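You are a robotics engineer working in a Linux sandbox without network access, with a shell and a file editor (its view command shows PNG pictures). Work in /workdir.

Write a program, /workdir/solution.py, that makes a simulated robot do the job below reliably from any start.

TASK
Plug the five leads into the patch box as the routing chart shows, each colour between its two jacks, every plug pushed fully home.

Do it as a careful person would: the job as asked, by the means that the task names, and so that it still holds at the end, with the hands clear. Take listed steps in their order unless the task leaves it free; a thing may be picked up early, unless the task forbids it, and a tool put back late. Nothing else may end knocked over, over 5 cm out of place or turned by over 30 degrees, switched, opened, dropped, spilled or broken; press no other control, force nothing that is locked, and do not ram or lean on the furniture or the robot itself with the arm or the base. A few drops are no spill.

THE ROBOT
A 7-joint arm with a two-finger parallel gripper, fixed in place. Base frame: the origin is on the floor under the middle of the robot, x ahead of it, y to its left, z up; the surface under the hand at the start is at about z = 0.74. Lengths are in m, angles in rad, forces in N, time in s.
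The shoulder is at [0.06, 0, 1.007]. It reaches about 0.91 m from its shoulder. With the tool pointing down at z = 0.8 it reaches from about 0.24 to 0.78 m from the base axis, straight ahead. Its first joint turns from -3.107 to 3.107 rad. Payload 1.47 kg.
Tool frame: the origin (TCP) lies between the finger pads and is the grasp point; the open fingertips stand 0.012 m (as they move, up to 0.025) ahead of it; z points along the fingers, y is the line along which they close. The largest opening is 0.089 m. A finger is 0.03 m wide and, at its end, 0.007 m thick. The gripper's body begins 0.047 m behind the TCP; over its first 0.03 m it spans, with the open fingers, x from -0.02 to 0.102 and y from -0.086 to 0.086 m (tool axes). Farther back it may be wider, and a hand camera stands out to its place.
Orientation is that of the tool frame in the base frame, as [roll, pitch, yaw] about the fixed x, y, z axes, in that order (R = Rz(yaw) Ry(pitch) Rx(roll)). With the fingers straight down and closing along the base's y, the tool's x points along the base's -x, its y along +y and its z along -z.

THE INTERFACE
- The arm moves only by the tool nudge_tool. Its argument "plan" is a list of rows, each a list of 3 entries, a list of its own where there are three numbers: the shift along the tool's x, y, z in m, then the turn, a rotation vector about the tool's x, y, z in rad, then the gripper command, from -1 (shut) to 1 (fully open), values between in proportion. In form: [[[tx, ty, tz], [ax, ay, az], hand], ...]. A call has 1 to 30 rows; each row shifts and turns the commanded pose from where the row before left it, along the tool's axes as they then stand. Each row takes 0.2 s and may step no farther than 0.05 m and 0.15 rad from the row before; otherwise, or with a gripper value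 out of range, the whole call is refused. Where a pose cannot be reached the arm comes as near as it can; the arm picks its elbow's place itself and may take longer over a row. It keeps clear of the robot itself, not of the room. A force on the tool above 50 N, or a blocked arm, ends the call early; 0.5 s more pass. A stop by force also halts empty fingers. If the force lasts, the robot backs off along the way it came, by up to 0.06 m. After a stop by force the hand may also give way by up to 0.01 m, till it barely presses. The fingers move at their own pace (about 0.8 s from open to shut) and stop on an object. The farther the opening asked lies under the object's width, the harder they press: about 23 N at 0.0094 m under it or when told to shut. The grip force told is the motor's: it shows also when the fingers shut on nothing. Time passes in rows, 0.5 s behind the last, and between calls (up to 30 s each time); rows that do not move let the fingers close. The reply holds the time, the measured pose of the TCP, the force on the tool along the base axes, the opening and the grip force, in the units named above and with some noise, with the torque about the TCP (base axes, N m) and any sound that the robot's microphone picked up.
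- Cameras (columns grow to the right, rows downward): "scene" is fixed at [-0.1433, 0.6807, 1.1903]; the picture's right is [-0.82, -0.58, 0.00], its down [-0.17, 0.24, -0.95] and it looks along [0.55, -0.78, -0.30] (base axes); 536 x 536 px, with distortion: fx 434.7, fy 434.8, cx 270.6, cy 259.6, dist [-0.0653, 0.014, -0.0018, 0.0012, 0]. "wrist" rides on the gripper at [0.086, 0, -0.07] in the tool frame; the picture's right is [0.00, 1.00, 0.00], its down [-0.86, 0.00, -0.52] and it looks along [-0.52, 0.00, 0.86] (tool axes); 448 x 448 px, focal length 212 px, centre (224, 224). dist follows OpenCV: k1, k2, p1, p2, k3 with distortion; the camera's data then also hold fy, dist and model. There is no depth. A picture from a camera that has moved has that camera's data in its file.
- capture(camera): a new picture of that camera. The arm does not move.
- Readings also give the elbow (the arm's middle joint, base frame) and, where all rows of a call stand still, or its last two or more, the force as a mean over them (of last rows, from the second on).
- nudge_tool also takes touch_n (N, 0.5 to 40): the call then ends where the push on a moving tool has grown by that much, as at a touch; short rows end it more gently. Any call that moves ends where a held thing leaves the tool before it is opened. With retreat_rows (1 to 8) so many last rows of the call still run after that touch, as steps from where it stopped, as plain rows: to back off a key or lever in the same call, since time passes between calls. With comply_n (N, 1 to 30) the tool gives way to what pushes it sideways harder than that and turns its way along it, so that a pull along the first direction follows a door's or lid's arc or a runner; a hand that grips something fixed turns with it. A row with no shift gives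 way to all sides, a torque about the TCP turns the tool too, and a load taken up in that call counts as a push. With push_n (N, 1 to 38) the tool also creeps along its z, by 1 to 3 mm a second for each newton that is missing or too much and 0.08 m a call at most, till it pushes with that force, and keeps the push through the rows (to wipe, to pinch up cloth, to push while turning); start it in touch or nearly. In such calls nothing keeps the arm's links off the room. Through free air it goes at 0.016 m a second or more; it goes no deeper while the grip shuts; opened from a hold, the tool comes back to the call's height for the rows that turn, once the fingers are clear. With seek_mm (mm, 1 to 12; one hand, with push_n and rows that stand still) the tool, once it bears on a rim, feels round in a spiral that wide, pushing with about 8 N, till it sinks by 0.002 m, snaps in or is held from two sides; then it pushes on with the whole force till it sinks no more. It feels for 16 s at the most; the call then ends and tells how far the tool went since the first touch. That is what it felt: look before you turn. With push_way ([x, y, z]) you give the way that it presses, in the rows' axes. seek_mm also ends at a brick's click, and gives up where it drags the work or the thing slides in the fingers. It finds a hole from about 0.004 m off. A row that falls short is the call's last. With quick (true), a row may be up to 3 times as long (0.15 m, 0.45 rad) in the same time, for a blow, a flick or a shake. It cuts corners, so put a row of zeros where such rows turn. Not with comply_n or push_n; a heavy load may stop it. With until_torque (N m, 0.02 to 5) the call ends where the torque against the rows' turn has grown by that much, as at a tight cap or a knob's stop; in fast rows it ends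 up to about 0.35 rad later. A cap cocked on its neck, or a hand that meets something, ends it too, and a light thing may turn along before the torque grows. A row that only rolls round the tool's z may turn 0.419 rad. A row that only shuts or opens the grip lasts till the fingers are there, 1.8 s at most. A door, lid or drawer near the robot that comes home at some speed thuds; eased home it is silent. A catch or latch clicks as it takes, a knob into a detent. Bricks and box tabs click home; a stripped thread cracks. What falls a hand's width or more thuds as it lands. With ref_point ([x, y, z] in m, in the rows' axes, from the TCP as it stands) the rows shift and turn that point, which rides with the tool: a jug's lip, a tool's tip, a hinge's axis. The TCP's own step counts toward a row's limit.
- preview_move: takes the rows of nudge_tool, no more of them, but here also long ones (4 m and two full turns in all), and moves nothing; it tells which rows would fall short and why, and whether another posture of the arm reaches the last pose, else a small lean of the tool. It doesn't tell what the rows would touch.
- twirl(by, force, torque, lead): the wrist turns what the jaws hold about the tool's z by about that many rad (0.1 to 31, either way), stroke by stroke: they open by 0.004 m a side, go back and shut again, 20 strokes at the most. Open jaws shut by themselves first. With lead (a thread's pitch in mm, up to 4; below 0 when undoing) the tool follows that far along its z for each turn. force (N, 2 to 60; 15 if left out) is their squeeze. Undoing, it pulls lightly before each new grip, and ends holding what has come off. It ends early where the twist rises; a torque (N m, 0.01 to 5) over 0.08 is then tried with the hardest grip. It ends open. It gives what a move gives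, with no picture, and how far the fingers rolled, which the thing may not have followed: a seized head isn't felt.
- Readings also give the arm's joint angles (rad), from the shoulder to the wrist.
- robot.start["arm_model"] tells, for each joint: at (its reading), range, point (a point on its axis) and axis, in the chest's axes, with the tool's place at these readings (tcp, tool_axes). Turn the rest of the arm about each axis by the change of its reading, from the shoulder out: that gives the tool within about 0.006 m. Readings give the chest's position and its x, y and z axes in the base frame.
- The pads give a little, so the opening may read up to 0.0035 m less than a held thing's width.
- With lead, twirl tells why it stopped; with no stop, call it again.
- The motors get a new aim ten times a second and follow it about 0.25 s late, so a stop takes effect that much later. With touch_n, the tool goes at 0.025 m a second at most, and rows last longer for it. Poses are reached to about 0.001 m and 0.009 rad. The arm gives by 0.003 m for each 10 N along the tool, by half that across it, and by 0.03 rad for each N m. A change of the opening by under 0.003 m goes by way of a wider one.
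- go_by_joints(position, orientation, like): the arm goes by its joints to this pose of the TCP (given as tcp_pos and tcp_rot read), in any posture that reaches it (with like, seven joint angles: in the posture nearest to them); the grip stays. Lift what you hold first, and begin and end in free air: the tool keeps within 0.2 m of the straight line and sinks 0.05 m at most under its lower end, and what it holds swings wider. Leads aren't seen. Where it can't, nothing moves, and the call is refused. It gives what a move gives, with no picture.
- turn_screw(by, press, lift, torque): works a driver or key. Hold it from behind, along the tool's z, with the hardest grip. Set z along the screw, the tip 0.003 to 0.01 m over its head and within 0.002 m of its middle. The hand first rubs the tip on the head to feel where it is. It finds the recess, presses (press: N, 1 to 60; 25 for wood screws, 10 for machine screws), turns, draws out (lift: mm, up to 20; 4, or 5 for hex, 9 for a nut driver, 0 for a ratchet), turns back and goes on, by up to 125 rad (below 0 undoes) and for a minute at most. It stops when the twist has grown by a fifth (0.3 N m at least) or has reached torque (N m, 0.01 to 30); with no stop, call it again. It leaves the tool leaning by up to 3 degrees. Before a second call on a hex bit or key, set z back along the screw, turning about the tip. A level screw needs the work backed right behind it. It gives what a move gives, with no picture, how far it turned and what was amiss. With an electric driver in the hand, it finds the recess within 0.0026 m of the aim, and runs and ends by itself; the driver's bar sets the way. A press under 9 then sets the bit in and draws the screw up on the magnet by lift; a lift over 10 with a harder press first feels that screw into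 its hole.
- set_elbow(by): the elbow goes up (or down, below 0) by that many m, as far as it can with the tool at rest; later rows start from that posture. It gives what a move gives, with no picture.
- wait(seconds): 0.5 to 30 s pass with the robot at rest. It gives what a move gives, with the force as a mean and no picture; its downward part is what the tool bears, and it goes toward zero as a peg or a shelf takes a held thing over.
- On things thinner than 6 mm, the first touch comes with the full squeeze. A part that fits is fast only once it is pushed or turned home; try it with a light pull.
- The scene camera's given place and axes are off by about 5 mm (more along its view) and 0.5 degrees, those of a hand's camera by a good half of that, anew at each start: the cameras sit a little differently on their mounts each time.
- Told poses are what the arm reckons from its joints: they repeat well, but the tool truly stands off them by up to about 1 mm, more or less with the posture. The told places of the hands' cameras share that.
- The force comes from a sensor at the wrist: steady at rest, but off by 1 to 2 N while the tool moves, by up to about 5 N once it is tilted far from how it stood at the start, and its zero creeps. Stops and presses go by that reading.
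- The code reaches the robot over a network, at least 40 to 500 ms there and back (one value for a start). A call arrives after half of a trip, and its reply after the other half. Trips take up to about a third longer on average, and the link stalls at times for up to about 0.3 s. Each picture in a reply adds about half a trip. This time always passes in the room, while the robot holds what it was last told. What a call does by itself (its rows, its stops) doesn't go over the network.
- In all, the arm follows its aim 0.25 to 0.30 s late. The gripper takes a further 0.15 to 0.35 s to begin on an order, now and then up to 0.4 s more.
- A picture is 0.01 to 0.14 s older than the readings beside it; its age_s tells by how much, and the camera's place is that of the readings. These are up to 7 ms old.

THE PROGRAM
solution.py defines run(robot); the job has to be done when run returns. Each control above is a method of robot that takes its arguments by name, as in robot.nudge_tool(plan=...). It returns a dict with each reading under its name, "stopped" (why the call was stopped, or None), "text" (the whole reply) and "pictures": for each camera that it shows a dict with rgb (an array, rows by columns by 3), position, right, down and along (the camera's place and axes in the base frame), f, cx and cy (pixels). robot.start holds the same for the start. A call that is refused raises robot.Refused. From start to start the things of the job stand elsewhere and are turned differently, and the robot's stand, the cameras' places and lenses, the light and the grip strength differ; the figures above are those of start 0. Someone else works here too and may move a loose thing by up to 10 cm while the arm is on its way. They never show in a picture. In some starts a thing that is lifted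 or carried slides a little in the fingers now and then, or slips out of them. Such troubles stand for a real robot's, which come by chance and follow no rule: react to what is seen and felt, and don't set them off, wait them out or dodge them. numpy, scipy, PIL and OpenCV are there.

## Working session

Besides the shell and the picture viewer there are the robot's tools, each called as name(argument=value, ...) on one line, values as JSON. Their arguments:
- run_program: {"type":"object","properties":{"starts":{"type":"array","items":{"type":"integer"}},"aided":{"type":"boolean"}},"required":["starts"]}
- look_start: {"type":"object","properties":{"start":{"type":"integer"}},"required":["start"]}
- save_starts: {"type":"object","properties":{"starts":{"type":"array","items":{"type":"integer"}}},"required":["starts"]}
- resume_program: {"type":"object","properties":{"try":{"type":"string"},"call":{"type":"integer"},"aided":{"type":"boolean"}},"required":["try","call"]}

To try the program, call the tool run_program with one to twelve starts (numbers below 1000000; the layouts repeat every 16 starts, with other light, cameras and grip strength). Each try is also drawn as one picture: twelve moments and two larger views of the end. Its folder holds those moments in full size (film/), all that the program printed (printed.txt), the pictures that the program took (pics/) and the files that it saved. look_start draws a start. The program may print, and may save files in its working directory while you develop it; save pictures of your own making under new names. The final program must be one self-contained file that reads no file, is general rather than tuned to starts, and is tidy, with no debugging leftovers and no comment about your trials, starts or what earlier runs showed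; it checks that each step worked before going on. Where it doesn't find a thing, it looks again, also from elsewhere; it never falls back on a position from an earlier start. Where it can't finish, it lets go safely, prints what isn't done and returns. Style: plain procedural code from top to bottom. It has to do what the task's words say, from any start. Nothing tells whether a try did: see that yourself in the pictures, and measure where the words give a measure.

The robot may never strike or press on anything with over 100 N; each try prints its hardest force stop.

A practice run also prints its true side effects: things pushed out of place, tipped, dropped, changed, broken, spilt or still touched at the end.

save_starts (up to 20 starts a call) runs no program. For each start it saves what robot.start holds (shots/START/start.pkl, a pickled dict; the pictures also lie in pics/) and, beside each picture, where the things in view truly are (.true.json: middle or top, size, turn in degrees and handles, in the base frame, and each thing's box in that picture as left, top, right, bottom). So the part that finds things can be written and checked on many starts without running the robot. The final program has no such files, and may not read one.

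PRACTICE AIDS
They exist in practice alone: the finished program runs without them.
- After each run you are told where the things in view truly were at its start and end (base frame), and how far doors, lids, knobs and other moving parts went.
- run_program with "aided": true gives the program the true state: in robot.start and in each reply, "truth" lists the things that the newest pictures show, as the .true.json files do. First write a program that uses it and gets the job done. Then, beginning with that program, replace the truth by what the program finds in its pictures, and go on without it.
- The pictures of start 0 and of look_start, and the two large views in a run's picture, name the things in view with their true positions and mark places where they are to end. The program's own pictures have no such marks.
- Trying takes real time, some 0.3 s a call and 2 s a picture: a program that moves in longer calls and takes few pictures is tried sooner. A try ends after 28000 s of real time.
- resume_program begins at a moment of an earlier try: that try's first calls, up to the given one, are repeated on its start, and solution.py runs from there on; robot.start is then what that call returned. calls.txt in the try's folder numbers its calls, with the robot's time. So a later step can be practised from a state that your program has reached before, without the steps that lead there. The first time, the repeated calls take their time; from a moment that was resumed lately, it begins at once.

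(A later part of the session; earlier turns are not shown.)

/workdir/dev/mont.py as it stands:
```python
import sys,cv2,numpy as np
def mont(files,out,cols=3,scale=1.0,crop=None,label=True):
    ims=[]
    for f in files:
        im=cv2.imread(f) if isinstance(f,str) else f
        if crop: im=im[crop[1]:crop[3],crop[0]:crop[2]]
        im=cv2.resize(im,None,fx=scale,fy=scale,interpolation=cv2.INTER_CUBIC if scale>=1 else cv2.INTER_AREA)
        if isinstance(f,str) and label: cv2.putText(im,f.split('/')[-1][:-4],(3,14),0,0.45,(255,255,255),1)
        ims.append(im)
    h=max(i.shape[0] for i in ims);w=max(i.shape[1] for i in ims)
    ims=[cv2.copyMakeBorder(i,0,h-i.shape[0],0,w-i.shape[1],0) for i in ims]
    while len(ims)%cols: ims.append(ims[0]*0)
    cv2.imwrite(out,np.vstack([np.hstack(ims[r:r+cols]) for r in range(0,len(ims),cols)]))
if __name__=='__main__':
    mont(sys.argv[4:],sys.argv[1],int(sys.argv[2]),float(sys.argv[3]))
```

```bash
cd /workdir/dev; cat vision.py
```

```text
# ---------------------------------------------------------------- pictures

def chroma(rgb):
    logs = np.log(cv2.GaussianBlur(rgb.astype(np.float32), (0, 0), 0.6) + 6)
    return np.dstack([logs[..., 0] - logs[..., 1], logs[..., 2] - logs[..., 1]])


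def remount(view, mount):
    """The view with the camera shifted and turned on its mount, in the camera's own axes."""
    told = np.column_stack([view.told[name] for name in ("right", "down", "along")])
    moved = SimpleNamespace(**vars(view))
    moved.position = view.told["position"] + told @ mount[:3]
    moved.axes = told @ Rotation.from_rotvec(mount[3:]).as_matrix()
    return moved


def make_view(picture, mount, wood):
    rgb = np.asarray(picture["rgb"])
    view = SimpleNamespace(told=picture, rgb=rgb, f=picture["f"], centre=np.array([picture["cx"], picture["cy"]]) - 0.5,
                           light=np.log(rgb.astype(np.float32).mean(axis=2) + 6), chroma=chroma(rgb))
    view = remount(view, mount)
    view.wood = wood_chroma(view) if wood is None else wood
    view.tints = {name: share(view, name) for name in TINTS}
    return view


def look(job):
    return make_view(job.robot.capture(camera="wrist")["pictures"]["wrist"], job.mount, job.wood)


def project(view, points):
    local = (points - view.position) @ view.axes
    return view.centre + view.f * local[..., :2] / np.maximum(local[..., 2:], 1e-3)


def ray(view, pixel):
    way = view.axes @ np.append((np.asarray(pixel) - view.centre) / view.f, 1.0)
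    return way / np.linalg.norm(way)


def sample(view, image, points, outside=0.0):
    """The picture's values at points of the room, given as rows by columns by 3."""
    pixels = project(view, points).astype(np.float32)
    return cv2.remap(image, pixels[..., 0], pixels[..., 1], cv2.INTER_LINEAR, borderValue=float(outside))


def above_fingers(image):
    clear = image.astype(np.float32)
    clear[FINGER_ROW:] = 0
    return clear


def ground(height, cell):
    """A level grid over the work area: x grows with the row, y with the column."""
    x, y = np.meshgrid(np.arange(*AREA_X, cell), np.arange(*AREA_Y, cell), indexing="ij")
    return np.dstack([x, y, np.full_like(x, height)])


def wood_chroma(view):
    """The commonest warm colour at the table's height; all other colours are judged against it."""
    seen = sample(view, above_fingers(view.chroma), ground(ROUGH_TABLE, 0.005)).reshape(-1, 2)
    warmth = seen[:, 0] - seen[:, 1]
    return np.median(seen[warmth >= 0.75 * np.percentile(warmth, 97)], axis=0)


def share(view, name):
    """How far each pixel's colour has gone from the wood's toward a named colour, 0 to 1."""
    goal, floor = np.array(TINTS[name]), TINT_FLOOR.get(name, 0.0)
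    size = np.linalg.norm(goal)
    shift = view.chroma - view.wood
    along = shift @ goal / size
    aside = np.abs(shift[..., 0] * goal[1] - shift[..., 1] * goal[0]) / size
    gate = np.clip((0.06 + 0.42 * along - aside) / 0.06, 0, 1)
    return (np.clip((along / size - floor) / (1 - floor) / 0.78, 0, 1) * gate).astype(np.float32)


def bare_wood(view):
    return above_fingers(np.linalg.norm(cv2.GaussianBlur(view.chroma, (0, 0), 1.2) - view.wood, axis=2) < 0.1)


# ---------------------------------------------------------------- the patch box

def jack_local(jack):
    """A jack's mouth in the box's frame, whose origin is the foot of the middle of its front."""
    tier, column = jack
    return np.array([TIER_FRONT[tier], (3 - column) * JACK_PITCH, JACK_HEIGHT[tier]])


def surface_height(box, points):
    """How high the table or the box's decks reach under the points."""
    local = to_frame(box, points)
    inside = (np.abs(local[..., 1]) < BOX_HALF_WIDTH) & (local[..., 0] > 0) & (local[..., 0] < BOX_DEPTH)
    return box.origin[2] + inside * np.where(local[..., 0] > TIER_FRONT[1], TIER_TOP[1], TIER_TOP[0])


def spot_box(view, table):
    """Finds the box from above by its two grey decks, each with a white label strip; also gives a score."""
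    cell = 0.004
    grey = above_fingers(view.tints["grey"])
    around = cv2.morphologyEx(view.light, cv2.MORPH_OPEN, np.ones((25, 25), np.uint8))
    white = grey * np.clip((view.light - around - 0.25) / 0.3, 0, 1)
    wood = bare_wood(view)
    grids = [ground(table + top, cell) for top in TIER_TOP]
    maps = [[sample(view, image, grid) for image in (white, grey - white - wood)] for grid in grids]
    dx, dy = np.mgrid[-70:71, -70:71] * cell
    best = (0.0, None)
    for heading in np.radians(np.arange(-60, 61, 2)):
        depth = dx * np.cos(heading) + dy * np.sin(heading)
        wide = np.abs(dy * np.cos(heading) - dx * np.sin(heading)) < BOX_HALF_WIDTH
        score = 0
        for (strips, decks), front, back in zip(maps, TIER_FRONT, (TIER_FRONT[1], BOX_DEPTH)):
            for image, near, far in ((strips, front + 0.003, front + 0.022), (decks, front + 0.026, back)):
                kernel = (wide & (depth > near) & (depth < far)).astype(np.float32)
                score = score + cv2.filter2D(image, -1, kernel / kernel.sum() / 4, borderType=cv2.BORDER_CONSTANT)
        peak = np.unravel_index(np.argmax(score), score.shape)
        if score[peak] > best[0]:
            best = (score[peak], SimpleNamespace(origin=np.append(grids[0][peak][:2], table), heading=heading))
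    return best[1], best[0]


def nut_template():
    y, x = np.mgrid[-76:77, -76:77] * NUT_CELL / 3
    flats = np.max([np.abs(x * np.sin(a) + y * np.cos(a)) for a in (0, np.pi / 3, -np.pi / 3)], axis=0)
    nut = np.where(np.hypot(x, y) < 0.0036, -0.8, flats < 0.0075).astype(np.float32)
    return cv2.GaussianBlur(cv2.resize(nut, (51, 51), interpolation=cv2.INTER_AREA), (0, 0), 1.5)


def find_nuts(view, box, reach):
    """The pixels of the jacks' hex nuts that show within reach of where they are expected."""
    template, span = nut_template(), int(reach / NUT_CELL)
    rows, columns = np.mgrid[-span - 25:span + 26, -span - 25:span + 26] * NUT_CELL
    patch = np.dstack([np.zeros_like(rows), columns, rows])
    found = []
    for jack in JACKS:
        face = sample(view, view.light, from_frame(box, jack_local(jack) + patch), view.light.mean())
        fit = cv2.matchTemplate(np.exp(face), template, cv2.TM_CCOEFF_NORMED)
        i, j = np.unravel_index(np.argmax(fit), fit.shape)
        if fit[i, j] > 0.72 and 0 < min(i, j) and max(i, j) < 2 * span:
            di, dj = (0.5 * (a - c) / (a - 2 * b + c - 1e-9) for a, b, c in (fit[i - 1:i + 2, j], fit[i, j - 1:j + 2]))
            offset = np.array([0, j + dj - span, i + di - span]) * NUT_CELL
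            found.append((jack, project(view, from_frame(box, jack_local(jack) + offset))))
    return found


def fit_box(views, box, mount, mount_doubt, reach):
    """Fits the box's place and the camera's mount to the nuts seen; also tells how many agree."""
    def unpack(x):
        return SimpleNamespace(origin=np.append(x[:2], box.origin[2]), heading=x[2]), x[3:]

    def misses(x, sightings):
        guess, shift = unpack(x)
        return np.vstack([project(remount(view, shift), from_frame(guess, [jack_local(jack) for jack, _ in nuts]))
                          - [pixel for _, pixel in nuts] for view, nuts in sightings])

    def cost(x, sightings):
        return np.concatenate([misses(x, sightings).ravel(), 0.3 * (x - prior) / doubt])

    x = prior = np.concatenate([box.origin[:2], [box.heading], mount])
    doubt = np.concatenate([[reach, reach, 4 * reach], mount_doubt])
    for radius in (reach, 0.004):
        guess, shift = unpack(x)
        sightings = [(view, find_nuts(remount(view, shift), guess, radius)) for view in views]
        sightings = [(view, nuts) for view, nuts in sightings if nuts]
        if not sightings:
            return box, mount, 0
        x = least_squares(cost, x, args=(sightings,), loss="soft_l1", f_scale=0.5, x_scale=doubt).x
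    return *unpack(x), int(np.sum(np.linalg.norm(misses(x, sightings), axis=1) < 1.2))


# ---------------------------------------------------------------- the chart

def sheet_corners(view):
    """Bright four-sided patches in the picture, which shows the room upside down."""
    blue = cv2.GaussianBlur(view.rgb[..., 2], (0, 0), 0.8)
    for level in np.percentile(blue, 99.5) * np.arange(0.9, 0.45, -0.05):
        for outline in cv2.findContours((blue > level).astype(np.uint8), cv2.RETR_EXTERNAL, cv2.CHAIN_APPROX_NONE)[0]:
            hull = cv2.convexHull(outline)
            if cv2.contourArea(outline) < 3000 or len(hull) < 4:
                continue
            corners = cv2.approxPolyN(hull, 4).reshape(-1, 2).astype(np.float32)
            if len(corners) == 4 and cv2.contourArea(outline) > 0.85 * cv2.contourArea(corners):
                rows = corners[np.argsort(-corners[:, 1])]
                yield np.vstack([rows[:2][np.argsort(-rows[:2, 0])], rows[2:][np.argsort(rows[2:, 0])]])


def read_chart(view, table):
    """The chart's place and, for each colour, its lower and upper jack; None if it cannot be read."""
    def place(x):
        return SimpleNamespace(origin=np.array([x[0], x[1], table]), heading=x[2])

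    for corners in sheet_corners(view):
        sight = ray(view, corners.mean(axis=0))
        guess = [*(view.position + 0.5 * sight)[:2], np.arctan2(sight[1], sight[0])]
        fit = least_squares(lambda x: (project(view, from_frame(place(x), SHEET)) - corners).ravel(), guess)
        if np.abs(fit.fun).max() > 5:
            continue
        unit = cv2.getPerspectiveTransform(np.float32([[0, 0], [1, 0], [1, 1], [0, 1]]), corners)
        dots = cv2.perspectiveTransform(np.float32([[(x, y) for x in DOT_COLUMNS] for y in DOT_ROWS]), unit)
        marks = {colour: cv2.remap(cv2.blur(view.tints[colour], (3, 3)), dots[..., 0], dots[..., 1], cv2.INTER_LINEAR) > 0.45
                 for colour in COLOURS}
        if all((mark.sum(axis=1) == 1).all() for mark in marks.values()) and sum(marks.values()).max() == 1:
            return place(fit.x), {colour: [(tier, int(mark[tier].argmax())) for tier in (0, 1)] for colour, mark in marks.items()}
    return None


# ---------------------------------------------------------------- plugs

def plug_score(view, colour, middles, ways):
    """How well plugs with these barrel middles, pointing these ways, match the picture; about 1 at best."""
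    middles, ways = middles[:, None], ways[:, None]
    side = np.cross(ways, view.position - middles)
    side /= np.linalg.norm(side, axis=2, keepdims=True)
    front = np.cross(side, ways)

    def mean(image, lengths, radius, angles):
        s, a = (grid.reshape(1, -1, 1) for grid in np.meshgrid(lengths, np.radians(angles)))
        points = middles + s * ways + radius * (np.cos(a) * front + np.sin(a) * side)
        return sample(view, image, points).mean(axis=1)

    tint, grey = view.tints[colour], view.tints["grey"]
    half = BARREL_LENGTH / 2
    barrel, arc = np.linspace(-half + 0.003, half - 0.003, 7), [-35, 0, 35]
    boot, collar = np.linspace(-half - 0.009, -half - 0.004, 3), [half + 0.0015, half + 0.003]
    pin = np.linspace(half + 0.009, TIP_AHEAD - 0.004, 5)
    inside = 0.4 * mean(tint, barrel, BARREL_RADIUS, [-55, -20, 20, 55]) + 0.3 * mean(tint, barrel, BARREL_RADIUS - 0.001, [-90, 90])
    inside += 0.3 * mean(tint, [-half + 0.001, half - 0.0012], BARREL_RADIUS, arc)
    beyond = 0.4 * mean(tint, barrel, BARREL_RADIUS + 0.0015, [-90, 90]) + 0.15 * mean(tint, [half + 0.0012], BARREL_RADIUS, arc)
    beyond += 0.15 * mean(tint, boot, 0.003, arc)
    metal = 0.5 * mean(grey, pin, 0.003, [-20, 20]) + 0.5 * mean(grey, boot, 0.003, arc)
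    contrast = mean(view.light, collar, BARREL_RADIUS, arc) - mean(view.light, boot, 0.003, arc)
    return 0.7 * (inside - beyond) + 0.15 * metal + 0.15 * np.clip(contrast / 0.6, -1, 1)


def pointing(poses):
    heading, rise = poses[..., 3], poses[..., 4]
    return np.stack([np.cos(heading) * np.cos(rise), np.sin(heading) * np.cos(rise), np.sin(rise)], axis=-1)


def fit_plug(views, colour, starts, spread):
    """The best pose (x, y, z of the barrel's middle, heading, rise) near the starts, and its score."""
    def scores(poses):
        return np.mean([plug_score(view, colour, poses[:, :3], pointing(poses)) for view in views], axis=0)

    random = np.random.default_rng(0)
    poses = np.asarray(starts, float)
    for shrink in 0.72 ** np.arange(11):
        elite = poses[np.argsort(-scores(poses))[:10]]
        steps = random.normal(size=(160, 5)) * spread * shrink
        poses = np.vstack([elite, elite[random.integers(len(elite), size=160)] + steps])
    values = scores(poses)
    return poses[np.argmax(values)], float(values.max())


def resting_point(view, pixel, box):
    """Where the barrel of a plug seen at the pixel lies, if it rests on a deck or on the table."""
    way = ray(view, pixel)
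    for top in (TIER_TOP[1], TIER_TOP[0], 0.0):
        level = box.origin[2] + top
        point = view.position + way * (level + BARREL_RADIUS - view.position[2]) / min(way[2], -0.05)
        if surface_height(box, point) >= level - 1e-6:
            return point
    return point


def seated_pose(box, jack):
    middle = from_frame(box, jack_local(jack) - [TIP_AHEAD - PIN_LENGTH, 0, 0])
    return np.array([*middle, box.heading, 0.0])


def loose_tint(job, view, colour):
    """A colour's share of each pixel, leaving out the chart and the plugs that are in their jacks."""
    tint = view.tints[colour].copy()
    sheet = from_frame(job.chart, SHEET)
    patch = sheet[0] + np.array([(a * (sheet[1] - sheet[0]) + b * (sheet[3] - sheet[0]))
                                 for a in np.linspace(0, 1, 15) for b in np.linspace(0, 1, 9)])
    patches = [patch[(patch - view.position) @ view.axes[:, 2] > 0.03]]
    for jack in job.routing[colour]:
        if jack in job.filled:
            corners = [(x, y, z) for x in (-0.043, 0) for y in (-0.009, 0.009) for z in (-0.009, 0.009)]
            patches.append(from_frame(job.box, jack_local(jack) + corners))
    for points in patches:
        if len(points) > 2 and np.all((points - view.position) @ view.axes[:, 2] > 0.02):
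            cv2.fillConvexPoly(tint, cv2.convexHull(project(view, points).astype(np.int32)), 0)
    return tint


def find_plugs(job, view, colour):
    """The poses of the loose plugs of a colour that lie in the picture, each with a score, the best first."""
    thickness = cv2.distanceTransform((loose_tint(job, view, colour) > 0.55).astype(np.uint8), cv2.DIST_L2, 5)
    plugs = []
    for _ in range(14):
        row, column = np.unravel_index(np.argmax(thickness), thickness.shape)
        if thickness[row, column] < 1.9:
            break
        point = resting_point(view, (column, row), job.box)
        scale = view.f / max((point - view.position) @ view.axes[:, 2], 0.03)
        thick = thickness[row, column] / scale
        cv2.circle(thickness, (int(column), int(row)), int(0.013 * scale) + 2, 0, -1)
        known = any(np.linalg.norm(pose[:3] - point) < 0.018 for pose, _ in plugs)
        if known or not 0.0033 < thick < 0.014 or polar(point)[0] > 0.85 or point[0] < AREA_X[0]:
            continue
        starts = [[*(point + shift * ahead(heading)), heading, 0]
                  for heading in np.radians(np.arange(0, 360, 10)) for shift in np.linspace(-0.012, 0.012, 7)]
        pose, score = fit_plug([view], colour, starts, [0.002, 0.002, 0, 0.1, 0])
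        if score > PLUG_SCORE and all(np.linalg.norm(pose[:3] - other[:3]) > 0.011 for other, _ in plugs):
            plugs.append((pose, score))
    return sorted(plugs, key=lambda plug: -plug[1])


def mean_round(view, image, poses, lengths, offsets):
    """The picture's mean over a level patch round each pose: so far along its heading, and so far aside."""
    along, aside = (grid.reshape(1, -1, 1) for grid in np.meshgrid(lengths, offsets))
    headings = poses[:, None, 3]
    return sample(view, image, poses[:, None, :3] + along * ahead(headings) + aside * ahead(headings + np.pi / 2)).mean(axis=1)


def find_cable(job, view, colour):
    """Poses for gripping straight, free stretches of a cable on the desk; those near a plug come first."""
    tint, grid = above_fingers(loose_tint(job, view, colour)), ground(job.table + CABLE_RADIUS, 0.003)
    spots = grid[sample(view, tint, grid) > 0.6][:800]
    if not len(spots):
        return []
    poses = np.array([[*spot, heading, 0] for spot in spots for heading in np.radians(np.arange(0, 360, 10))])
    lengths = np.linspace(-0.018, 0.018, 9)
    clear = mean_round(view, tint, poses, lengths, [0]) * mean_round(view, bare_wood(view), poses, lengths, np.r_[-20:-7:4, 8:21:4] * 0.001) ** 3
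    from_plug = np.min([np.linalg.norm(poses[:, :3] - plug[:3], axis=1) for plug in job.loose[colour]] + [np.ones(len(poses))], axis=0)
    order = np.argsort(3 * np.abs(from_plug - 0.08) - clear)
    return poses[order[clear[order] > 0.5]] + [0, 0, BARREL_RADIUS - CABLE_RADIUS - 0.001, 0, 0]


def crossings(job, view):
    """For each (lower, upper) pair of colours, how clearly the upper lead cuts through the lower one's line."""
    cell = 0.0015
    grid = ground(job.table + 0.004, cell)
    sharp = (grid - view.position) @ view.axes[:, 2] < 0.42
    maps = {colour: sharp * sample(view, above_fingers(loose_tint(job, view, colour)), grid) for colour in COLOURS}
    found = {}
    for lower, line in maps.items():
        spots = np.argwhere(sum(maps.values()) - line > 0.3).astype(np.float32)
        if not len(spots):
            continue
        bridged = np.zeros(len(spots))
        for angle in np.radians(np.arange(0, 180, 10)):
            places = spots[:, None] + np.arange(-15, 16)[:, None] * np.float32([np.cos(angle), np.sin(angle)])
            along = cv2.remap(line, places[..., 1].astype(np.float32), places[..., 0].astype(np.float32), cv2.INTER_LINEAR)
            for gap in (3, 6, 9):
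                sides = np.minimum(along[:, 9 - gap:16 - gap].mean(axis=1), along[:, 15 + gap:22 + gap].mean(axis=1))
                bridged = np.maximum(bridged, sides - along[:, 14:17].mean(axis=1))
        for upper in COLOURS:
            if upper != lower:
                found[lower, upper] = float(np.minimum(bridged, maps[upper][tuple(spots.astype(int).T)]).max())
    return found


def seating(view, box, colour, jack):
    """How far a plug stands out of its jack; None if it does not show there."""
    gaps, way = np.arange(-0.004, PIN_LENGTH, 0.0005), ahead(box.heading)
    scores = plug_score(view, colour, seated_pose(box, jack)[:3] - gaps[:, None] * way, np.tile(way, (len(gaps), 1)))
    return float(gaps[np.argmax(scores)]) if scores.max() > SEATED_SCORE else None


def plug_in_hand(view, colour, pos, axes, grip_above):
    """How far the held plug has slid forward and tipped up: its barrel looks the longer, the more it rises."""
    lengths = np.arange(-0.042, 0.05, 0.00025)
    along, aside = np.meshgrid(lengths, np.linspace(-0.002, 0.002, 9), indexing="ij")
    ridge = pos + np.dstack([-GRIP_BACK - along, aside, np.full_like(along, grip_above - BARREL_RADIUS)]) @ axes.T
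    vivid = sample(view, view.chroma, ridge).mean(axis=1) @ np.subtract(TINTS[colour], TINTS["grey"])
    edge = np.convolve(np.pad(vivid, 12, "edge"), np.sign(np.arange(12, -13, -1)), "valid")
    span = lengths - lengths[:, None]
    fit = np.where((span > 0.022) & (span < 0.05), edge[:, None] - edge, 0)
    rear, front = lengths[list(np.unravel_index(np.argmax(fit), fit.shape))] - HELD_ENDS
    return (front + rear) / 2, (front - rear) / HELD_STRETCH
```

```bash
cd /workdir/dev; cat survey.py tail.py mk.sh brief.py show.py pics.py; ls ../runs | tail -30
```

```text
# ---------------------------------------------------------------- getting to know the desk

def look_down_at(job, point, height, heading):
    """A picture from a height over the table, with the point well clear of the fingers; None if out of reach."""
    for lift in np.arange(0, 0.25, 0.03):
        rise = height + lift
        target = within_reach(np.append(point[:2], job.table + rise) + (CAMERA_BACK - 0.25 * (rise + 0.07)) * ahead(heading))
        if clearance(job, target, tool_axes(heading)) > 0.02 and travel(job, target, heading):
            return look(job)
    return None


def note_desk(job, view):
    """Adds the bare wood in a view to the desk's outline; the wall stands at the desk's right end."""
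    grid = ground(job.table, 0.01)
    wood = cv2.morphologyEx((sample(view, bare_wood(view), grid) > 0.5).astype(np.uint8), cv2.MORPH_OPEN, np.ones((3, 3)))
    _, labels, stats, _ = cv2.connectedComponentsWithStats(wood)
    seen = grid[(labels > 0) & (stats[labels, cv2.CC_STAT_AREA] > 60)][:, :2]
    if len(seen):
        job.desk = cv2.convexHull(np.vstack([job.desk, seen]).astype(np.float32)).reshape(-1, 2)
        job.wall = float(job.desk[:, 1].min())
    return grid, wood


def locate_box(job):
    """Looks down on the desk, from further places if need be, till the whole box shows; returns that view."""
    places = [(0.36, -0.06, 0.15), (0.34, 0.1, 0.2), (0.42, -0.05, 0.25), (0.3, -0.1, 0.0), (0.33, 0.22, 0.1)]
    best = (None, 0.0, None)
    for x, y, pitch in places:
        place = np.array([x, y, job.table + 0.48])
        travel(job, place, polar(place)[1] + 0.3, pitch)
        view = look(job)
        job.wood = view.wood
        note_desk(job, view)
        best = max(best, (*spot_box(view, job.table), view), key=lambda found: found[1])
        if best[1] > 0.68:
            break
    if best[1] < 0.45:
        raise Stuck("the patch box was not found")
    job.box = best[0]
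    return best[2]


def locate_chart(job):
    for x, y, turn, pitch in [(0.42, -0.04, 0.3, 0.55), (0.34, -0.1, 0.5, 0.6), (0.4, 0.0, 0.1, 0.75),
                              (0.36, 0.1, 0.15, 0.6), (0.4, -0.15, 0.4, 0.45), (0.3, 0.0, 0.3, 0.5)]:
        place = np.array([x, y, job.table + 0.43])
        travel(job, place, polar(place)[1] + turn, pitch)
        reading = read_chart(look(job), job.table)
        if reading:
            job.chart, routing = reading
            job.routing = job.routing or routing
            return
    raise Stuck("the routing chart could not be read")


def feel_table(job, view):
    """Touches a bare spot of the desk with the fingertips, for its height."""
    grid, wood = note_desk(job, view)
    room = cv2.distanceTransform(wood, cv2.DIST_L2, 5) * 0.01
    radius, bearing = polar(grid)
    worth = np.minimum(room, 0.06) + np.minimum(block_gap(job.box, BOX_BLOCKS, grid), 0.08) - 0.03 * np.abs(bearing)
    worth[(radius < 0.23) | (radius > 0.5)] = -1
    spot = grid[np.unravel_index(np.argmax(worth), worth.shape)]
    job.opening = PLUG_OPENING
    if not travel(job, spot + 0.16 * UP, polar(spot)[1] + 0.3):
        raise Stuck("the desk is out of reach")
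    slide(job, spot + (FINGERTIP + 0.016) * UP, step=0.02)
    if feel(job, spot + (FINGERTIP - 0.02) * UP, 0.0012):
        raise Stuck("the desk was not felt")
    job.table = job.box.origin[2] = job.chart.origin[2] = job.pos[2] - FINGERTIP
    note('table', z=job.table)
    slide(job, job.pos + 0.11 * UP)


def measure_box(job):
    """Fits the box's place and the camera's mount to close views of the jacks."""
    job.opening = FULL_OPENING
    views = []
    for number, (depth, left, height, turn) in enumerate([
            (-0.03, 0.0, 0.15, 0.5), (-0.05, -0.06, 0.125, 0.25), (-0.04, -0.14, 0.13, 0.0), (0.0, -0.15, 0.15, 1.0),
            (-0.04, -0.08, 0.14, 0.7), (-0.06, -0.1, 0.17, 0.2)]):
        place = within_reach(from_frame(job.box, [depth, left, height]))
        if travel(job, place, max(job.box.heading + turn, polar(place)[1])):
            views.append(look(job))
        if number >= 3 and views:
            box, mount, agreeing = fit_box(views, job.box, job.mount, MOUNT_DOUBT / (20 if job.filled else 1), 0.018)
            if agreeing >= max(12 - len(job.filled), 5):
                job.box, job.mount = box, mount
                return True
    return False


def note_plugs(job, view, colours):
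    """Brings the list of loose plugs up to date with what a view shows."""
    for colour in colours:
        seen = [pose for pose, _ in find_plugs(job, view, colour)]
        unseen = [pose for pose in job.loose[colour] if not in_plain_view(view, pose[:3])
                  and all(np.linalg.norm(pose[:3] - other[:3]) > 0.025 for other in seen)]
        job.loose[colour] = (seen + unseen)[:sum(jack not in job.filled for jack in job.routing[colour])]


def in_plain_view(view, point):
    column, row = project(view, point)
    return 25 < column < view.rgb.shape[1] - 25 and 20 < row < FINGER_ROW - 10


def search(job, colours, further=False):
    """Looks over the desk till all loose plugs of these colours are known, and notes which lead lies on which."""
    job.opening = PLUG_OPENING
    for colour in colours:
        job.loose[colour] = []
    job.crossed = {}
    for number, place in enumerate(SEARCH_PLACES):
        view = look_down_at(job, place, 0.34 if further else 0.25, polar(place)[1] + (1.5 if further else 0.5))
        if view:
            note_desk(job, view)
            note_plugs(job, view, COLOURS)
            for pair, clearness in crossings(job, view).items():
                job.crossed[pair] = max(job.crossed.get(pair, 0.0), clearness)
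        missing = [colour for colour in colours
                   if len(job.loose[colour]) < sum(jack not in job.filled for jack in job.routing[colour])]
        if not missing and (number >= 2 or len(colours) == 1):
            return


def get_bearings(job):
    """Finds the desk, the box and the chart, and reads the routing."""
    for _ in range(3):
        view = locate_box(job)
        locate_chart(job)
        if not job.felt:
            feel_table(job, view)
            job.felt = True
        if measure_box(job):
            job.lost = False
            return
    raise Stuck("the jacks were not found")


def new_job(robot):
    job = SimpleNamespace(robot=robot, reading=robot.start, opening=FULL_OPENING, snaps=0, mount=np.zeros(6), wood=None,
                          table=ROUGH_TABLE, felt=False, lost=True, desk=np.zeros((0, 2)), wall=AREA_Y[0], box=None, chart=None,
                          routing={}, filled=set(), crossed={}, loose={colour: [] for colour in COLOURS},
                          setbacks=dict.fromkeys(COLOURS, 0), misses=dict.fromkeys(COLOURS, 0), shunned=[], room=None,
                          gaps={}, taken=None, widths=PLUG_WIDTHS, grip_above=GRIP_ABOVE)
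    job.pos, job.axes = measured(job)
    return job


import pickle, traceback
LOG, DEV = [], SimpleNamespace(job=None, out=None, calls=0, pics=0)
def _fmt(v):
    if isinstance(v, np.ndarray): return str(np.round(v, 4).tolist())
    if isinstance(v, (float, np.floating)): return '%.4f' % v
    if isinstance(v, (tuple, list)): return '(' + ', '.join(_fmt(x) for x in v) + ')'
    return str(v)
def note(kind, **kw):
    LOG.append(dict(kind=kind, **kw))
    DEV.out.write('%5.0fs c%d p%d %s %s\n' % (DEV.job.reading['time'], DEV.calls, DEV.pics, kind, ' '.join('%s=%s' % (k, _fmt(v)) for k, v in kw.items()))); DEV.out.flush()
_run, _new_job = run, new_job
def new_job(robot):
    DEV.job = _new_job(robot); return DEV.job
def run(robot):
    DEV.out = open('out.txt', 'w')
    class R:
        start = robot.start
        Refused = robot.Refused
        def capture(self, camera):
            r = robot.capture(camera=camera); j = DEV.job; DEV.calls += 1; DEV.pics += 1
            import sys
            LOG.append({'kind': 'pic', 'n': DEV.pics, 'call': DEV.calls, 'by': sys._getframe(2).f_code.co_name, 'pic': r['pictures'][camera], 'truth': r.get('truth'), 'mount': j.mount, 'wood': j.wood, 'box': j.box, 'chart': j.chart, 'filled': set(j.filled), 'table': j.table, 'cmd': (j.pos, j.axes),
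                        'reading': {k: v for k, v in j.reading.items() if k not in ('pictures', 'truth')}}); return r
        def nudge_tool(self, **kw):
            r = robot.nudge_tool(**kw); DEV.calls += 1
            LOG.append({'kind': 'move', 'call': DEV.calls, 'opts': {k: v for k, v in kw.items() if k != 'plan'}, 'rows': len(kw['plan']), 'reading': {k: v for k, v in r.items() if k not in ('pictures', 'truth')}})
            if r['stopped'] and 'as much as was asked' not in r['stopped']: note('STOP', pos=r['tcp_pos'], why=r['stopped'][:150])
            if 'out of reach' in r['text']: note('SHORT', pos=r['tcp_pos'], why=r['text'].partition('as the arm can')[2][:130].replace('\n', ' '))
            if 'heard' in r['text'] and 'snap' not in r['text']: note('sound', what=r['text'].partition('heard')[2][:60].replace('\n', ' '))
            return r
        def __getattr__(self, name):
            DEV.calls += 1; return getattr(robot, name)
    try:
        _run(R())
    except Exception:
        DEV.out.write(traceback.format_exc()); print('CRASH')
    finally:
        DEV.job.robot = None; DEV.job.reading = None
        pickle.dump((LOG, DEV.job), open('log.pkl', 'wb')); DEV.out.close()
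#!/bin/bash
cd /workdir; cat dev/head.py dev/motion.py dev/vision.py dev/survey.py dev/work.py dev/tail.py > solution.py; python3 -m py_compile solution.py && echo built
import sys,re,glob
quiet=len(sys.argv)>2
for d in sorted(glob.glob('/workdir/runs/'+sys.argv[1]+'*')):
    out=[]; line=''; nseek=0
    for l in open(d+'/out.txt'):
        l=l.rstrip(); m=re.match(r'\s*(\d+)s c(\d+) p(\d+) (\S+) (.*)',l)
        if not m: line+='\n  !! '+l[:200]; continue
        t,c,p,k,rest=m.groups()
        g=lambda n:(re.search(n+r'=(\[[^\]]*\]|\([^)]*\)|\S+)',rest) or [0,''])[1]
        mm=lambda n:'%.1f'%(1e3*float(g(n))) if g(n)!='None' else 'NONE'
        if k=='step': out.append(line); line='%ss c%s p%s %s'%(t,c,p,rest[6:-1].replace(' ',''))
        elif k=='table': line+=' table '+g('z')
        elif k=='choose':
            if g('effort')!='0': line+=' EFFORT'+g('effort')
        elif k=='take': line+=' take%.2f'%float(g('flat_score'))
        elif k=='grip':
            if abs(float(g('above')))>0.001 or not 0.012<float(g('width'))<0.0135: line+=' GRIP a%s w%s'%(mm('above'),mm('width'))
        elif k=='spot': line+=' spot%s r%s%s'%(str([round(x,2) for x in eval(g('local'))]).replace(' ',''),g('room')[:5],' TW' if g('twisted')=='True' else '')
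        elif k=='boxcheck': line+=' box%s+%s'%(g('agreeing'),g('plugs'))
        elif k=='inhand':
            line+=(' HAND' if abs(float(g('slid')))>0.004 or abs(float(g('tilt')))>4 else ' h')+'%.0f/%.0f'%(1e3*float(g('slid')),float(g('tilt')))
        elif k in('push1','seek'): line+=' %s %s'%(k,mm('short')); nseek+=k=='seek'
        elif k=='push2': line+=' p2(%s s%s %.0fN)'%(mm('short'),g('snaps'),float(g('force')))
        elif k=='seated': line+=' seat'+mm('gap')
        elif k=='STOP' and 'it sank' in rest: pass
        else: line+='\n      c%s p%s %s %s'%(c,p,k,rest[:150])
    out.append(line)
    print('==',d.split('/')[-1],'end %ss c%s p%s seeks %d'%(t,c,p,nseek),open(d+'/printed.txt').read().strip()[:150].replace('\n',' | '))
    for o in out:
        if not quiet or re.search(r'[A-Z]{4}|!!|sound',o): print(o)
import pickle,sys,numpy as np
L,job=pickle.load(open(f'/workdir/runs/{sys.argv[1]}/log.pkl','rb'))
a,b=int(sys.argv[2]),int(sys.argv[3])
for e in L:
    if e['kind']=='move' and a<=e['call']<=b:
        r=e['reading']; t=r['text']
        print(e['call'],'t%.0f'%r['time'],'n',e['rows'],e['opts'] or '','p',r['tcp_pos'],'r',r['tcp_rot'],'F',r['ft_force'],'w',r['gripper_width'],'j7',r['joint angles'][6],(r['stopped'] or '')[:40], t.partition('heard')[2][:20].strip())
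    if e['kind']=='pic' and a<=e['call']<=b: print(e['call'],'pic',e['n'],e['by'])
exec(open('/workdir/dev/load.py').read())
L,job=pickle.load(open(f'/workdir/runs/{sys.argv[1]}/log.pkl','rb'))
cols=int(sys.argv[2]); scale=float(sys.argv[3]); ns=[int(a) for a in sys.argv[4:]]
P={e['n']:e for e in L if e['kind']=='pic'}
ims=[]
for n in ns:
    im=np.ascontiguousarray(P[n]['pic']['rgb'][:340,:,::-1]); im=np.clip(im*(170/np.percentile(im,97)),0,255).astype(np.uint8)
    cv2.putText(im,'%d %s'%(n,P[n]['by']),(3,14),0,0.45,(255,255,255),1); ims.append(im)
mont(ims,'/workdir/v/p.png',cols,scale)
008_start222
008_start223
009_start224
009_start226
009_start232
010_start225
011_start224
011_start226
011_start229
011_start232
012_start224
012_start226
013_start241
013_start243
013_start244
013_start246
013_start247
013_start249
013_start250
013_start251
014_start256
014_start258
014_start261
014_start264
014_start265
014_start267
014_start268
014_start269
014_start270
014_start271
```

```bash
cd /workdir; python3 dev/brief.py 014_start256; python3 dev/brief.py 014_start271; python3 dev/brief.py 014_start264; cat runs/014_start261/out.txt; ls runs/014_start264 runs/014_start264/film
```

```text
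== 014_start256 end 937s c402 p86 seeks 4 All five leads are plugged in.
 table 0.7401
37s c24 p9 yellow,(0,5) take0.93 spot[-0.11,0.1] r0.113 box10+0 HAND2/5 push1 18.7 seek 5.5 p2(1.7 s0 10N) p2(-1.6 s1 10N) p2(-2.2 s1 17N) seat-0.5
132s c59 p16 yellow,(1,6) take0.95 box7+1 h0/-0 push1 27.9 seek 4.2 p2(1.3 s0 11N) p2(-0.7 s1 14N) p2(-0.8 s1 16N) seat-1.0
192s c86 p22 orange,(0,0) take0.93 spot[-0.1,0.34] r0.132 box8+1 h1/1 push1 11.2 p2(1.3 s0 9N) p2(-1.1 s1 15N) p2(-1.2 s1 17N) seat-1.0
295s c125 p29 red,(0,1) take0.95 spot[-0.01,0.28] r0.075 box7+3 h1/3 push1 23.2 seek 3.3 p2(0.6 s0 10N) p2(-1.2 s1 15N) p2(-1.3 s1 16N) seat-1.5
404s c165 p36 red,(1,3) take0.95 box8+4 h-0/-1 push1 27.5 seek 5.0 p2(1.0 s0 11N) p2(-1.3 s1 14N) p2(-1.5 s1 18N) seat-1.0
469s c193 p42 orange,(1,1) take0.96 box7+4 h0/1 push1 10.5 p2(1.5 s0 9N) p2(-1.4 s1 13N) p2(-1.5 s1 18N) seat-1.0
539s c223 p48 blue,(0,2) take0.81 spot[-0.01,-0.27] r0.072 box6+4 h0/0 push1 11.1 p2(2.1 s0 13N) p2(1.8 s0 17N) p2(1.7 s0 19N) p2(1.8 s0 21N) seat2.5
      c262 p55 REPUSH gap=0.0025 p2(2.2 s0 11N) p2(1.7 s0 17N) p2(1.4 s0 20N) p2(1.1 s0 21N) seat2.0
661s c272 p56 blue,(1,0) take0.84 box3+5 HAND2/-6 push1 12.3 p2(4.4 s0 14N) p2(2.2 s0 13N) p2(-0.3 s0 11N) p2(-2.4 s0 15N) p2(-4.3 s1 15N) p2(-4.4 s1 15N) p2(-4.4 s1 20N) seat-1.5
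727s c302 p62 green,(0,4) take0.96 spot[0.08,-0.32] r0.119 box3+6 h1/1 push1 11.0 p2(2.9 s0 12N) p2(-0.5 s1 11N) p2(-1.1 s1 16N) seat-1.0
831s c339 p69 green,(1,2) take0.94 box4+9 h-2/-0 push1 11.5 p2(1.6 s0 9N) p2(-0.9 s1 14N) p2(-1.0 s1 18N) seat-1.5
892s c366 p75 inspect,(9,9) seat0.5 seat-1.5 seat-1.5 seat-0.5 seat2.5
      c380 p80 REPUSH gap=0.0025 p2(2.3 s0 14N) p2(2.0 s0 16N) p2(1.6 s0 18N) p2(1.3 s0 20N) p2(0.9 s0 22N) seat2.0 seat-1.5 seat-1.0 seat-1.0 seat-1.0 seat0.0
== 014_start271 end 819s c385 p86 seeks 4 All five leads are plugged in.
 table 0.7398
32s c24 p9 red,(0,1) take0.93 spot[0.01,0.33] r0.119 box10+0 HAND3/7 push1 18.0 seek 8.4 p2(2.0 s0 10N) p2(-2.2 s1 10N) p2(-2.7 s1 16N) seat-1.5
128s c60 p16 red,(1,3) take0.94 box8+1 h0/0 push1 11.0 p2(4.8 s0 15N) p2(2.7 s0 15N) p2(1.8 s0 15N) p2(-0.0 s1 16N) p2(-1.1 s1 16N) seat-1.0
189s c90 p22 orange,(0,0) take0.92 spot[-0.09,-0.06] r0.076 box6+2 h1/-0 push1 12.8 p2(2.7 s1 10N) p2(1.0 s1 16N) p2(0.9 s1 18N) seat-1.0
278s c127 p29 orange,(1,1) take0.96 box5+3 h-1/0 push1 27.1 seek 4.6 p2(1.5 s0 11N) p2(-1.3 s1 12N) p2(-2.1 s1 17N) seat-1.0
326s c153 p35 yellow,(0,5) take0.93 spot[-0.12,-0.29] r0.053 box5+3 h0/-0 push1 28.5 seek 5.2 p2(2.9 s0 11N) p2(-0.7 s1 12N) p2(-1.0 s1 16N) seat-1.0
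418s c190 p42 yellow,(1,6) take0.92 box3+2 h-1/-1 push1 26.8 seek 5.0 p2(0.9 s0 11N) p2(-1.0 s1 14N) p2(-1.6 s1 19N) seat-1.5
474s c219 p48 blue,(0,2) take0.87 spot[-0.06,-0.27] r0.081 box6+4 h2/3 push1 14.5 p2(3.6 s0 10N) p2(1.9 s0 13N) p2(1.5 s0 17N) p2(1.2 s0 19N) p2(0.5 s0 21N) seat2.5
      c259 p55 REPUSH gap=0.0025 p2(2.5 s0 12N) p2(2.1 s0 16N) p2(1.7 s0 18N) p2(1.7 s0 19N) p2(1.1 s0 21N) seat2.0
585s c270 p56 blue,(1,0) take0.88 box2+4 HAND1/-4 push1 13.4 p2(5.1 s0 12N) p2(1.8 s0 11N) p2(-1.2 s1 11N) p2(-3.0 s1 16N) p2(-3.2 s1 21N) seat-2.0
646s c300 p62 green,(0,4) take0.95 spot[0.03,-0.31] r0.120 box3+7 h1/1 push1 15.5 p2(4.8 s0 11N) p2(1.1 s0 11N) p2(-1.2 s1 14N) p2(-1.3 s1 16N) seat-1.5
740s c336 p69 green,(1,2) take0.96 box3+8 h-1/1 push1 10.2 p2(0.4 s0 9N) p2(-1.8 s1 14N) p2(-1.9 s1 16N) seat-2.0
800s c363 p75 inspect,(9,9) seatNONE seat-1.5 seat-2.0 seat-1.5 seat-1.0 seat2.0 seat-2.0 seat-1.0 seat-1.5 seat-1.0 seat-1.0
== 014_start264 end 1033s c402 p90 seeks 4 All five leads are plugged in.
 table 0.7399
40s c25 p9 red,(0,1) take0.96 spot[-0.01,0.33] r0.120 box10+0 h-4/-0 push1 16.3 seek 1.8 p2(1.7 s0 13N) p2(0.2 s1 14N) p2(-0.6 s1 17N) seat-2.0
143s c62 p16 red,(1,3) take0.94 box9+1 h-0/0 push1 15.5 p2(1.7 s0 9N) p2(-1.3 s1 13N) p2(-1.5 s1 17N) seat-1.5
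212s c89 p22 orange,(0,0) take0.95 spot[-0.01,0.34] r0.120 box7+2 h-2/1 push1 10.8 p2(1.5 s0 9N) p2(-1.6 s1 14N) p2(-1.8 s1 19N) seat-1.5
320s c127 p29 orange,(1,1) take0.95 box5+3 h-2/-0 push1 28.7 seek 5.6 p2(1.2 s0 13N) p2(-0.6 s1 15N) p2(-0.7 s1 17N) seat-1.5
382s c154 p35 yellow,(0,5) take0.95 spot[0.08,-0.31] r0.110 box6+4 h-2/1 push1 17.3 seek 4.6 p2(1.2 s0 10N) p2(-2.1 s1 13N) p2(-2.3 s1 15N) p2(-2.4 s1 18N) seat-1.5
487s c192 p42 yellow,(1,6) take0.94 box3+2 h-1/-1 push1 12.2 p2(0.7 s1 9N) p2(-0.0 s1 19N) seat-1.0
538s c217 p48 blue,(0,2) take0.93 spot[0.01,-0.27] r0.070 box6+4 h-2/-0 push1 15.4 p2(2.4 s0 9N) p2(-1.8 s1 11N) p2(-2.1 s1 19N) seat-1.5
642s c252 p55 blue,(1,0) take0.93 box2+4 h0/-2 push1 27.0 seek 9.6 p2(1.2 s0 11N) p2(-1.9 s1 12N) p2(-2.1 s1 16N) seat-2.5
708s c280 p61 green,(0,4) take0.97 spot[0.09,-0.32] r0.117 box3+7 h-3/-1
      c304 p66 SHORT pos=(0.2624, -0.0367, 0.7943) why=: row 17 (row 17: the arm would meet the robot's body; short by 0.003 m and 0.0 rad) joints allow a turn about the t spot[-0.06,0.27] r0.090
      c309 p66 PUTDOWN pose=[0.39, 0.255, 0.7464, 1.1417, 0.0]
      c317 p66 FAILED step=(green, (0, 4))
836s c317 p66 green,(0,4) take0.94 spot[0.09,-0.32] r0.117 box3+7 h-3/0 push1 15.3 p2(3.7 s0 10N) p2(-0.9 s1 9N) p2(-1.2 s1 19N) seat-1.5
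948s c355 p73 green,(1,2) take0.95 box2+9 h1/0 push1 9.9 p2(2.2 s0 9N) p2(-2.0 s1 11N) p2(-2.2 s1 19N) seat-1.5
1008s c380 p79 inspect,(9,9) seatNONE seat-1.0 seat-2.0 seat-1.5 seat-1.0 seat-2.0 seat-2.0 seat-1.5 seat-2.0 seat-1.0 seat-0.5
    7s c6 p2 SHORT pos=(0.3093, -0.0009, 0.8408) why=: row 4 (row 4: the arm would meet the robot's body; short by 0.02 m and 0.0 rad) joints allow a turn about the tool's z of: [0.17
runs/014_start264:
calls.txt
film
film.png
log.pkl
out.txt
pics
printed.txt
solution.py

runs/014_start264/film:
00_0s.png
01_37s.png
02_63s.png
03_132s.png
04_169s.png
05_262s.png
06_328s.png
07_456s.png
08_565s.png
09_789s.png
10_929s.png
11_1046s.png
```

View /workdir/runs/014_start264/film.png

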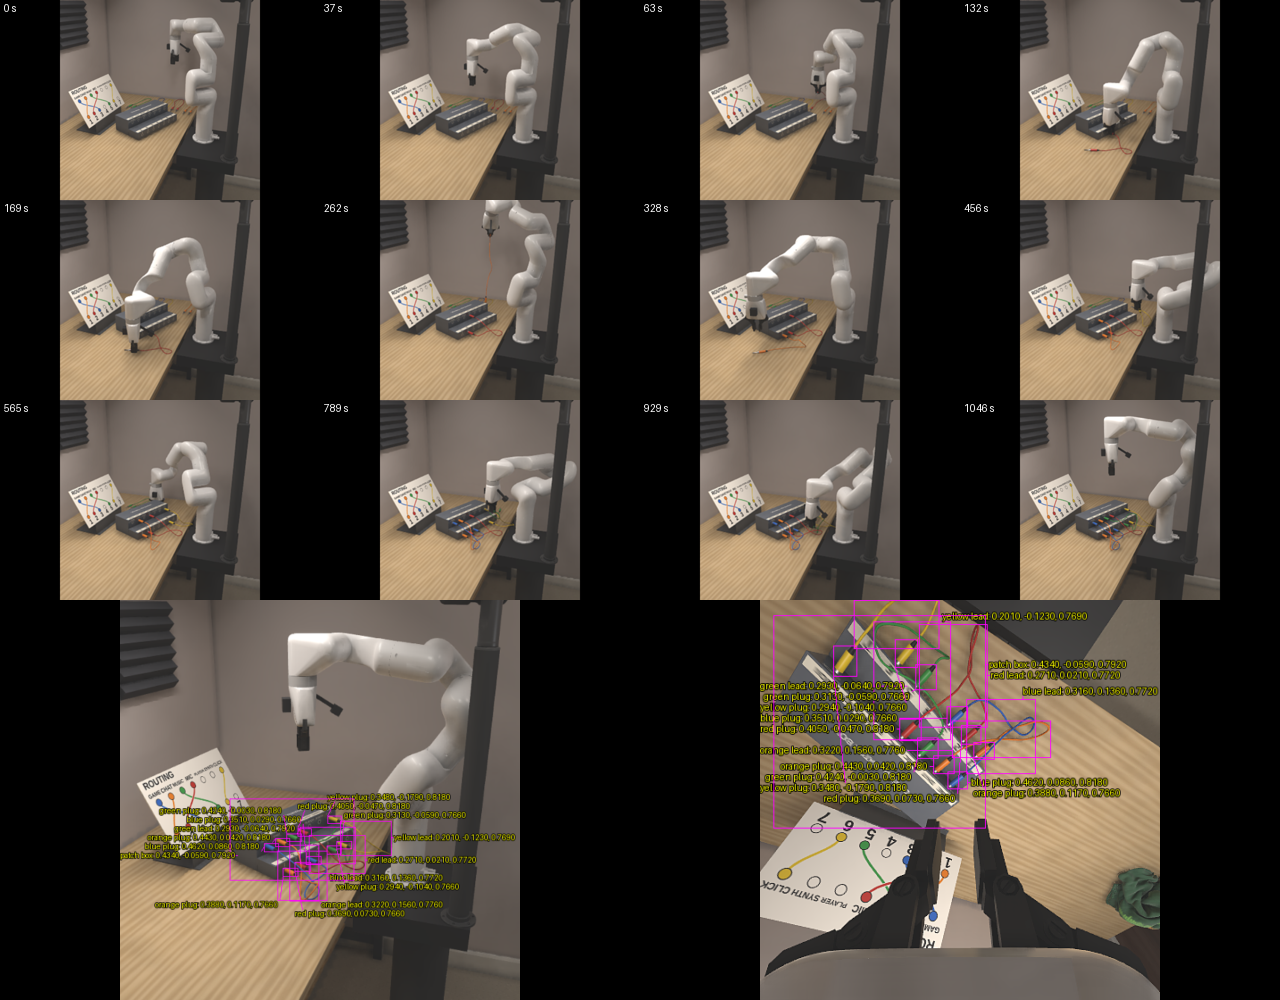

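```bash
cd /workdir; python3 dev/pics.py 014_start264 3 1.0 42 45 47 48 61 90; cat dev/moved.py dev/load.py; tail -3 runs/014_start264/calls.txt
```

```text
exec(open('/workdir/dev/load.py').read())
for run in sorted(glob.glob('/workdir/runs/'+sys.argv[1]+'*')):
    L,job=pickle.load(open(run+'/log.pkl','rb')); last={}; active=None; print(run[-12:])
    for e in L:
        if e['kind']=='step': active=e['step'][0]
        if e['kind']=='pic' and e['truth']:
            for t in e['truth']:
                if t['name'].endswith('plug'): continue
                c=np.array(t['centre']); n=t['name']
                if n in last and n!='%s lead'%active and np.linalg.norm(c-last[n][0])>(0.02 if 'lead' in n else 0.0015):
                    print('  p%d->%d'%(last[n][1],e['n']),active,n,last[n][0],'->',c,t.get('yaw'), ('est %s %.1f'%(np.round(from_frame(e['box'],[0.1,0,0]),3),np.degrees(e['box'].heading)-90) if n=='patch box' else ''))
                last[n]=(c,e['n'])
    tb=[tbox(e['truth']) for e in L if e['kind']=='pic' and tbox(e['truth'])][-1]
    print('  final box err',np.round(1e3*to_frame(tb,job.box.origin),1))
import pickle, glob, json, time, sys, os
sys.path.insert(0,'/workdir/dev')
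for f in ['head','motion','vision','survey','work']:
    if os.path.exists(f'/workdir/dev/{f}.py'): exec(open(f'/workdir/dev/{f}.py').read())
from mont import mont
def tbox(T):
    for t in T:
        if t['name']=='patch box':
            h=np.radians(t['yaw']+90); return SimpleNamespace(origin=np.append(np.array(t['centre'])[:2]-0.1*ahead(h)[:2],0.74),heading=h)
def tplugs(T, col):
    out = []
    lead = [t for t in T if t['name'] == col + ' lead']
    for t in T:
        if t['name'] == col + ' plug':
            c = np.array(t['centre']); d = None
            if lead:
                cs = np.array(lead[0]['corners']); k = np.argmin(np.abs(np.linalg.norm(cs - c, axis=1) - 0.039)); d = c - cs[k]; d /= np.linalg.norm(d)
            out.append((c, d))
    return out
404 1043.7 s nudge_tool
405 1045.1 s nudge_tool
406 1045.4 s capture
```

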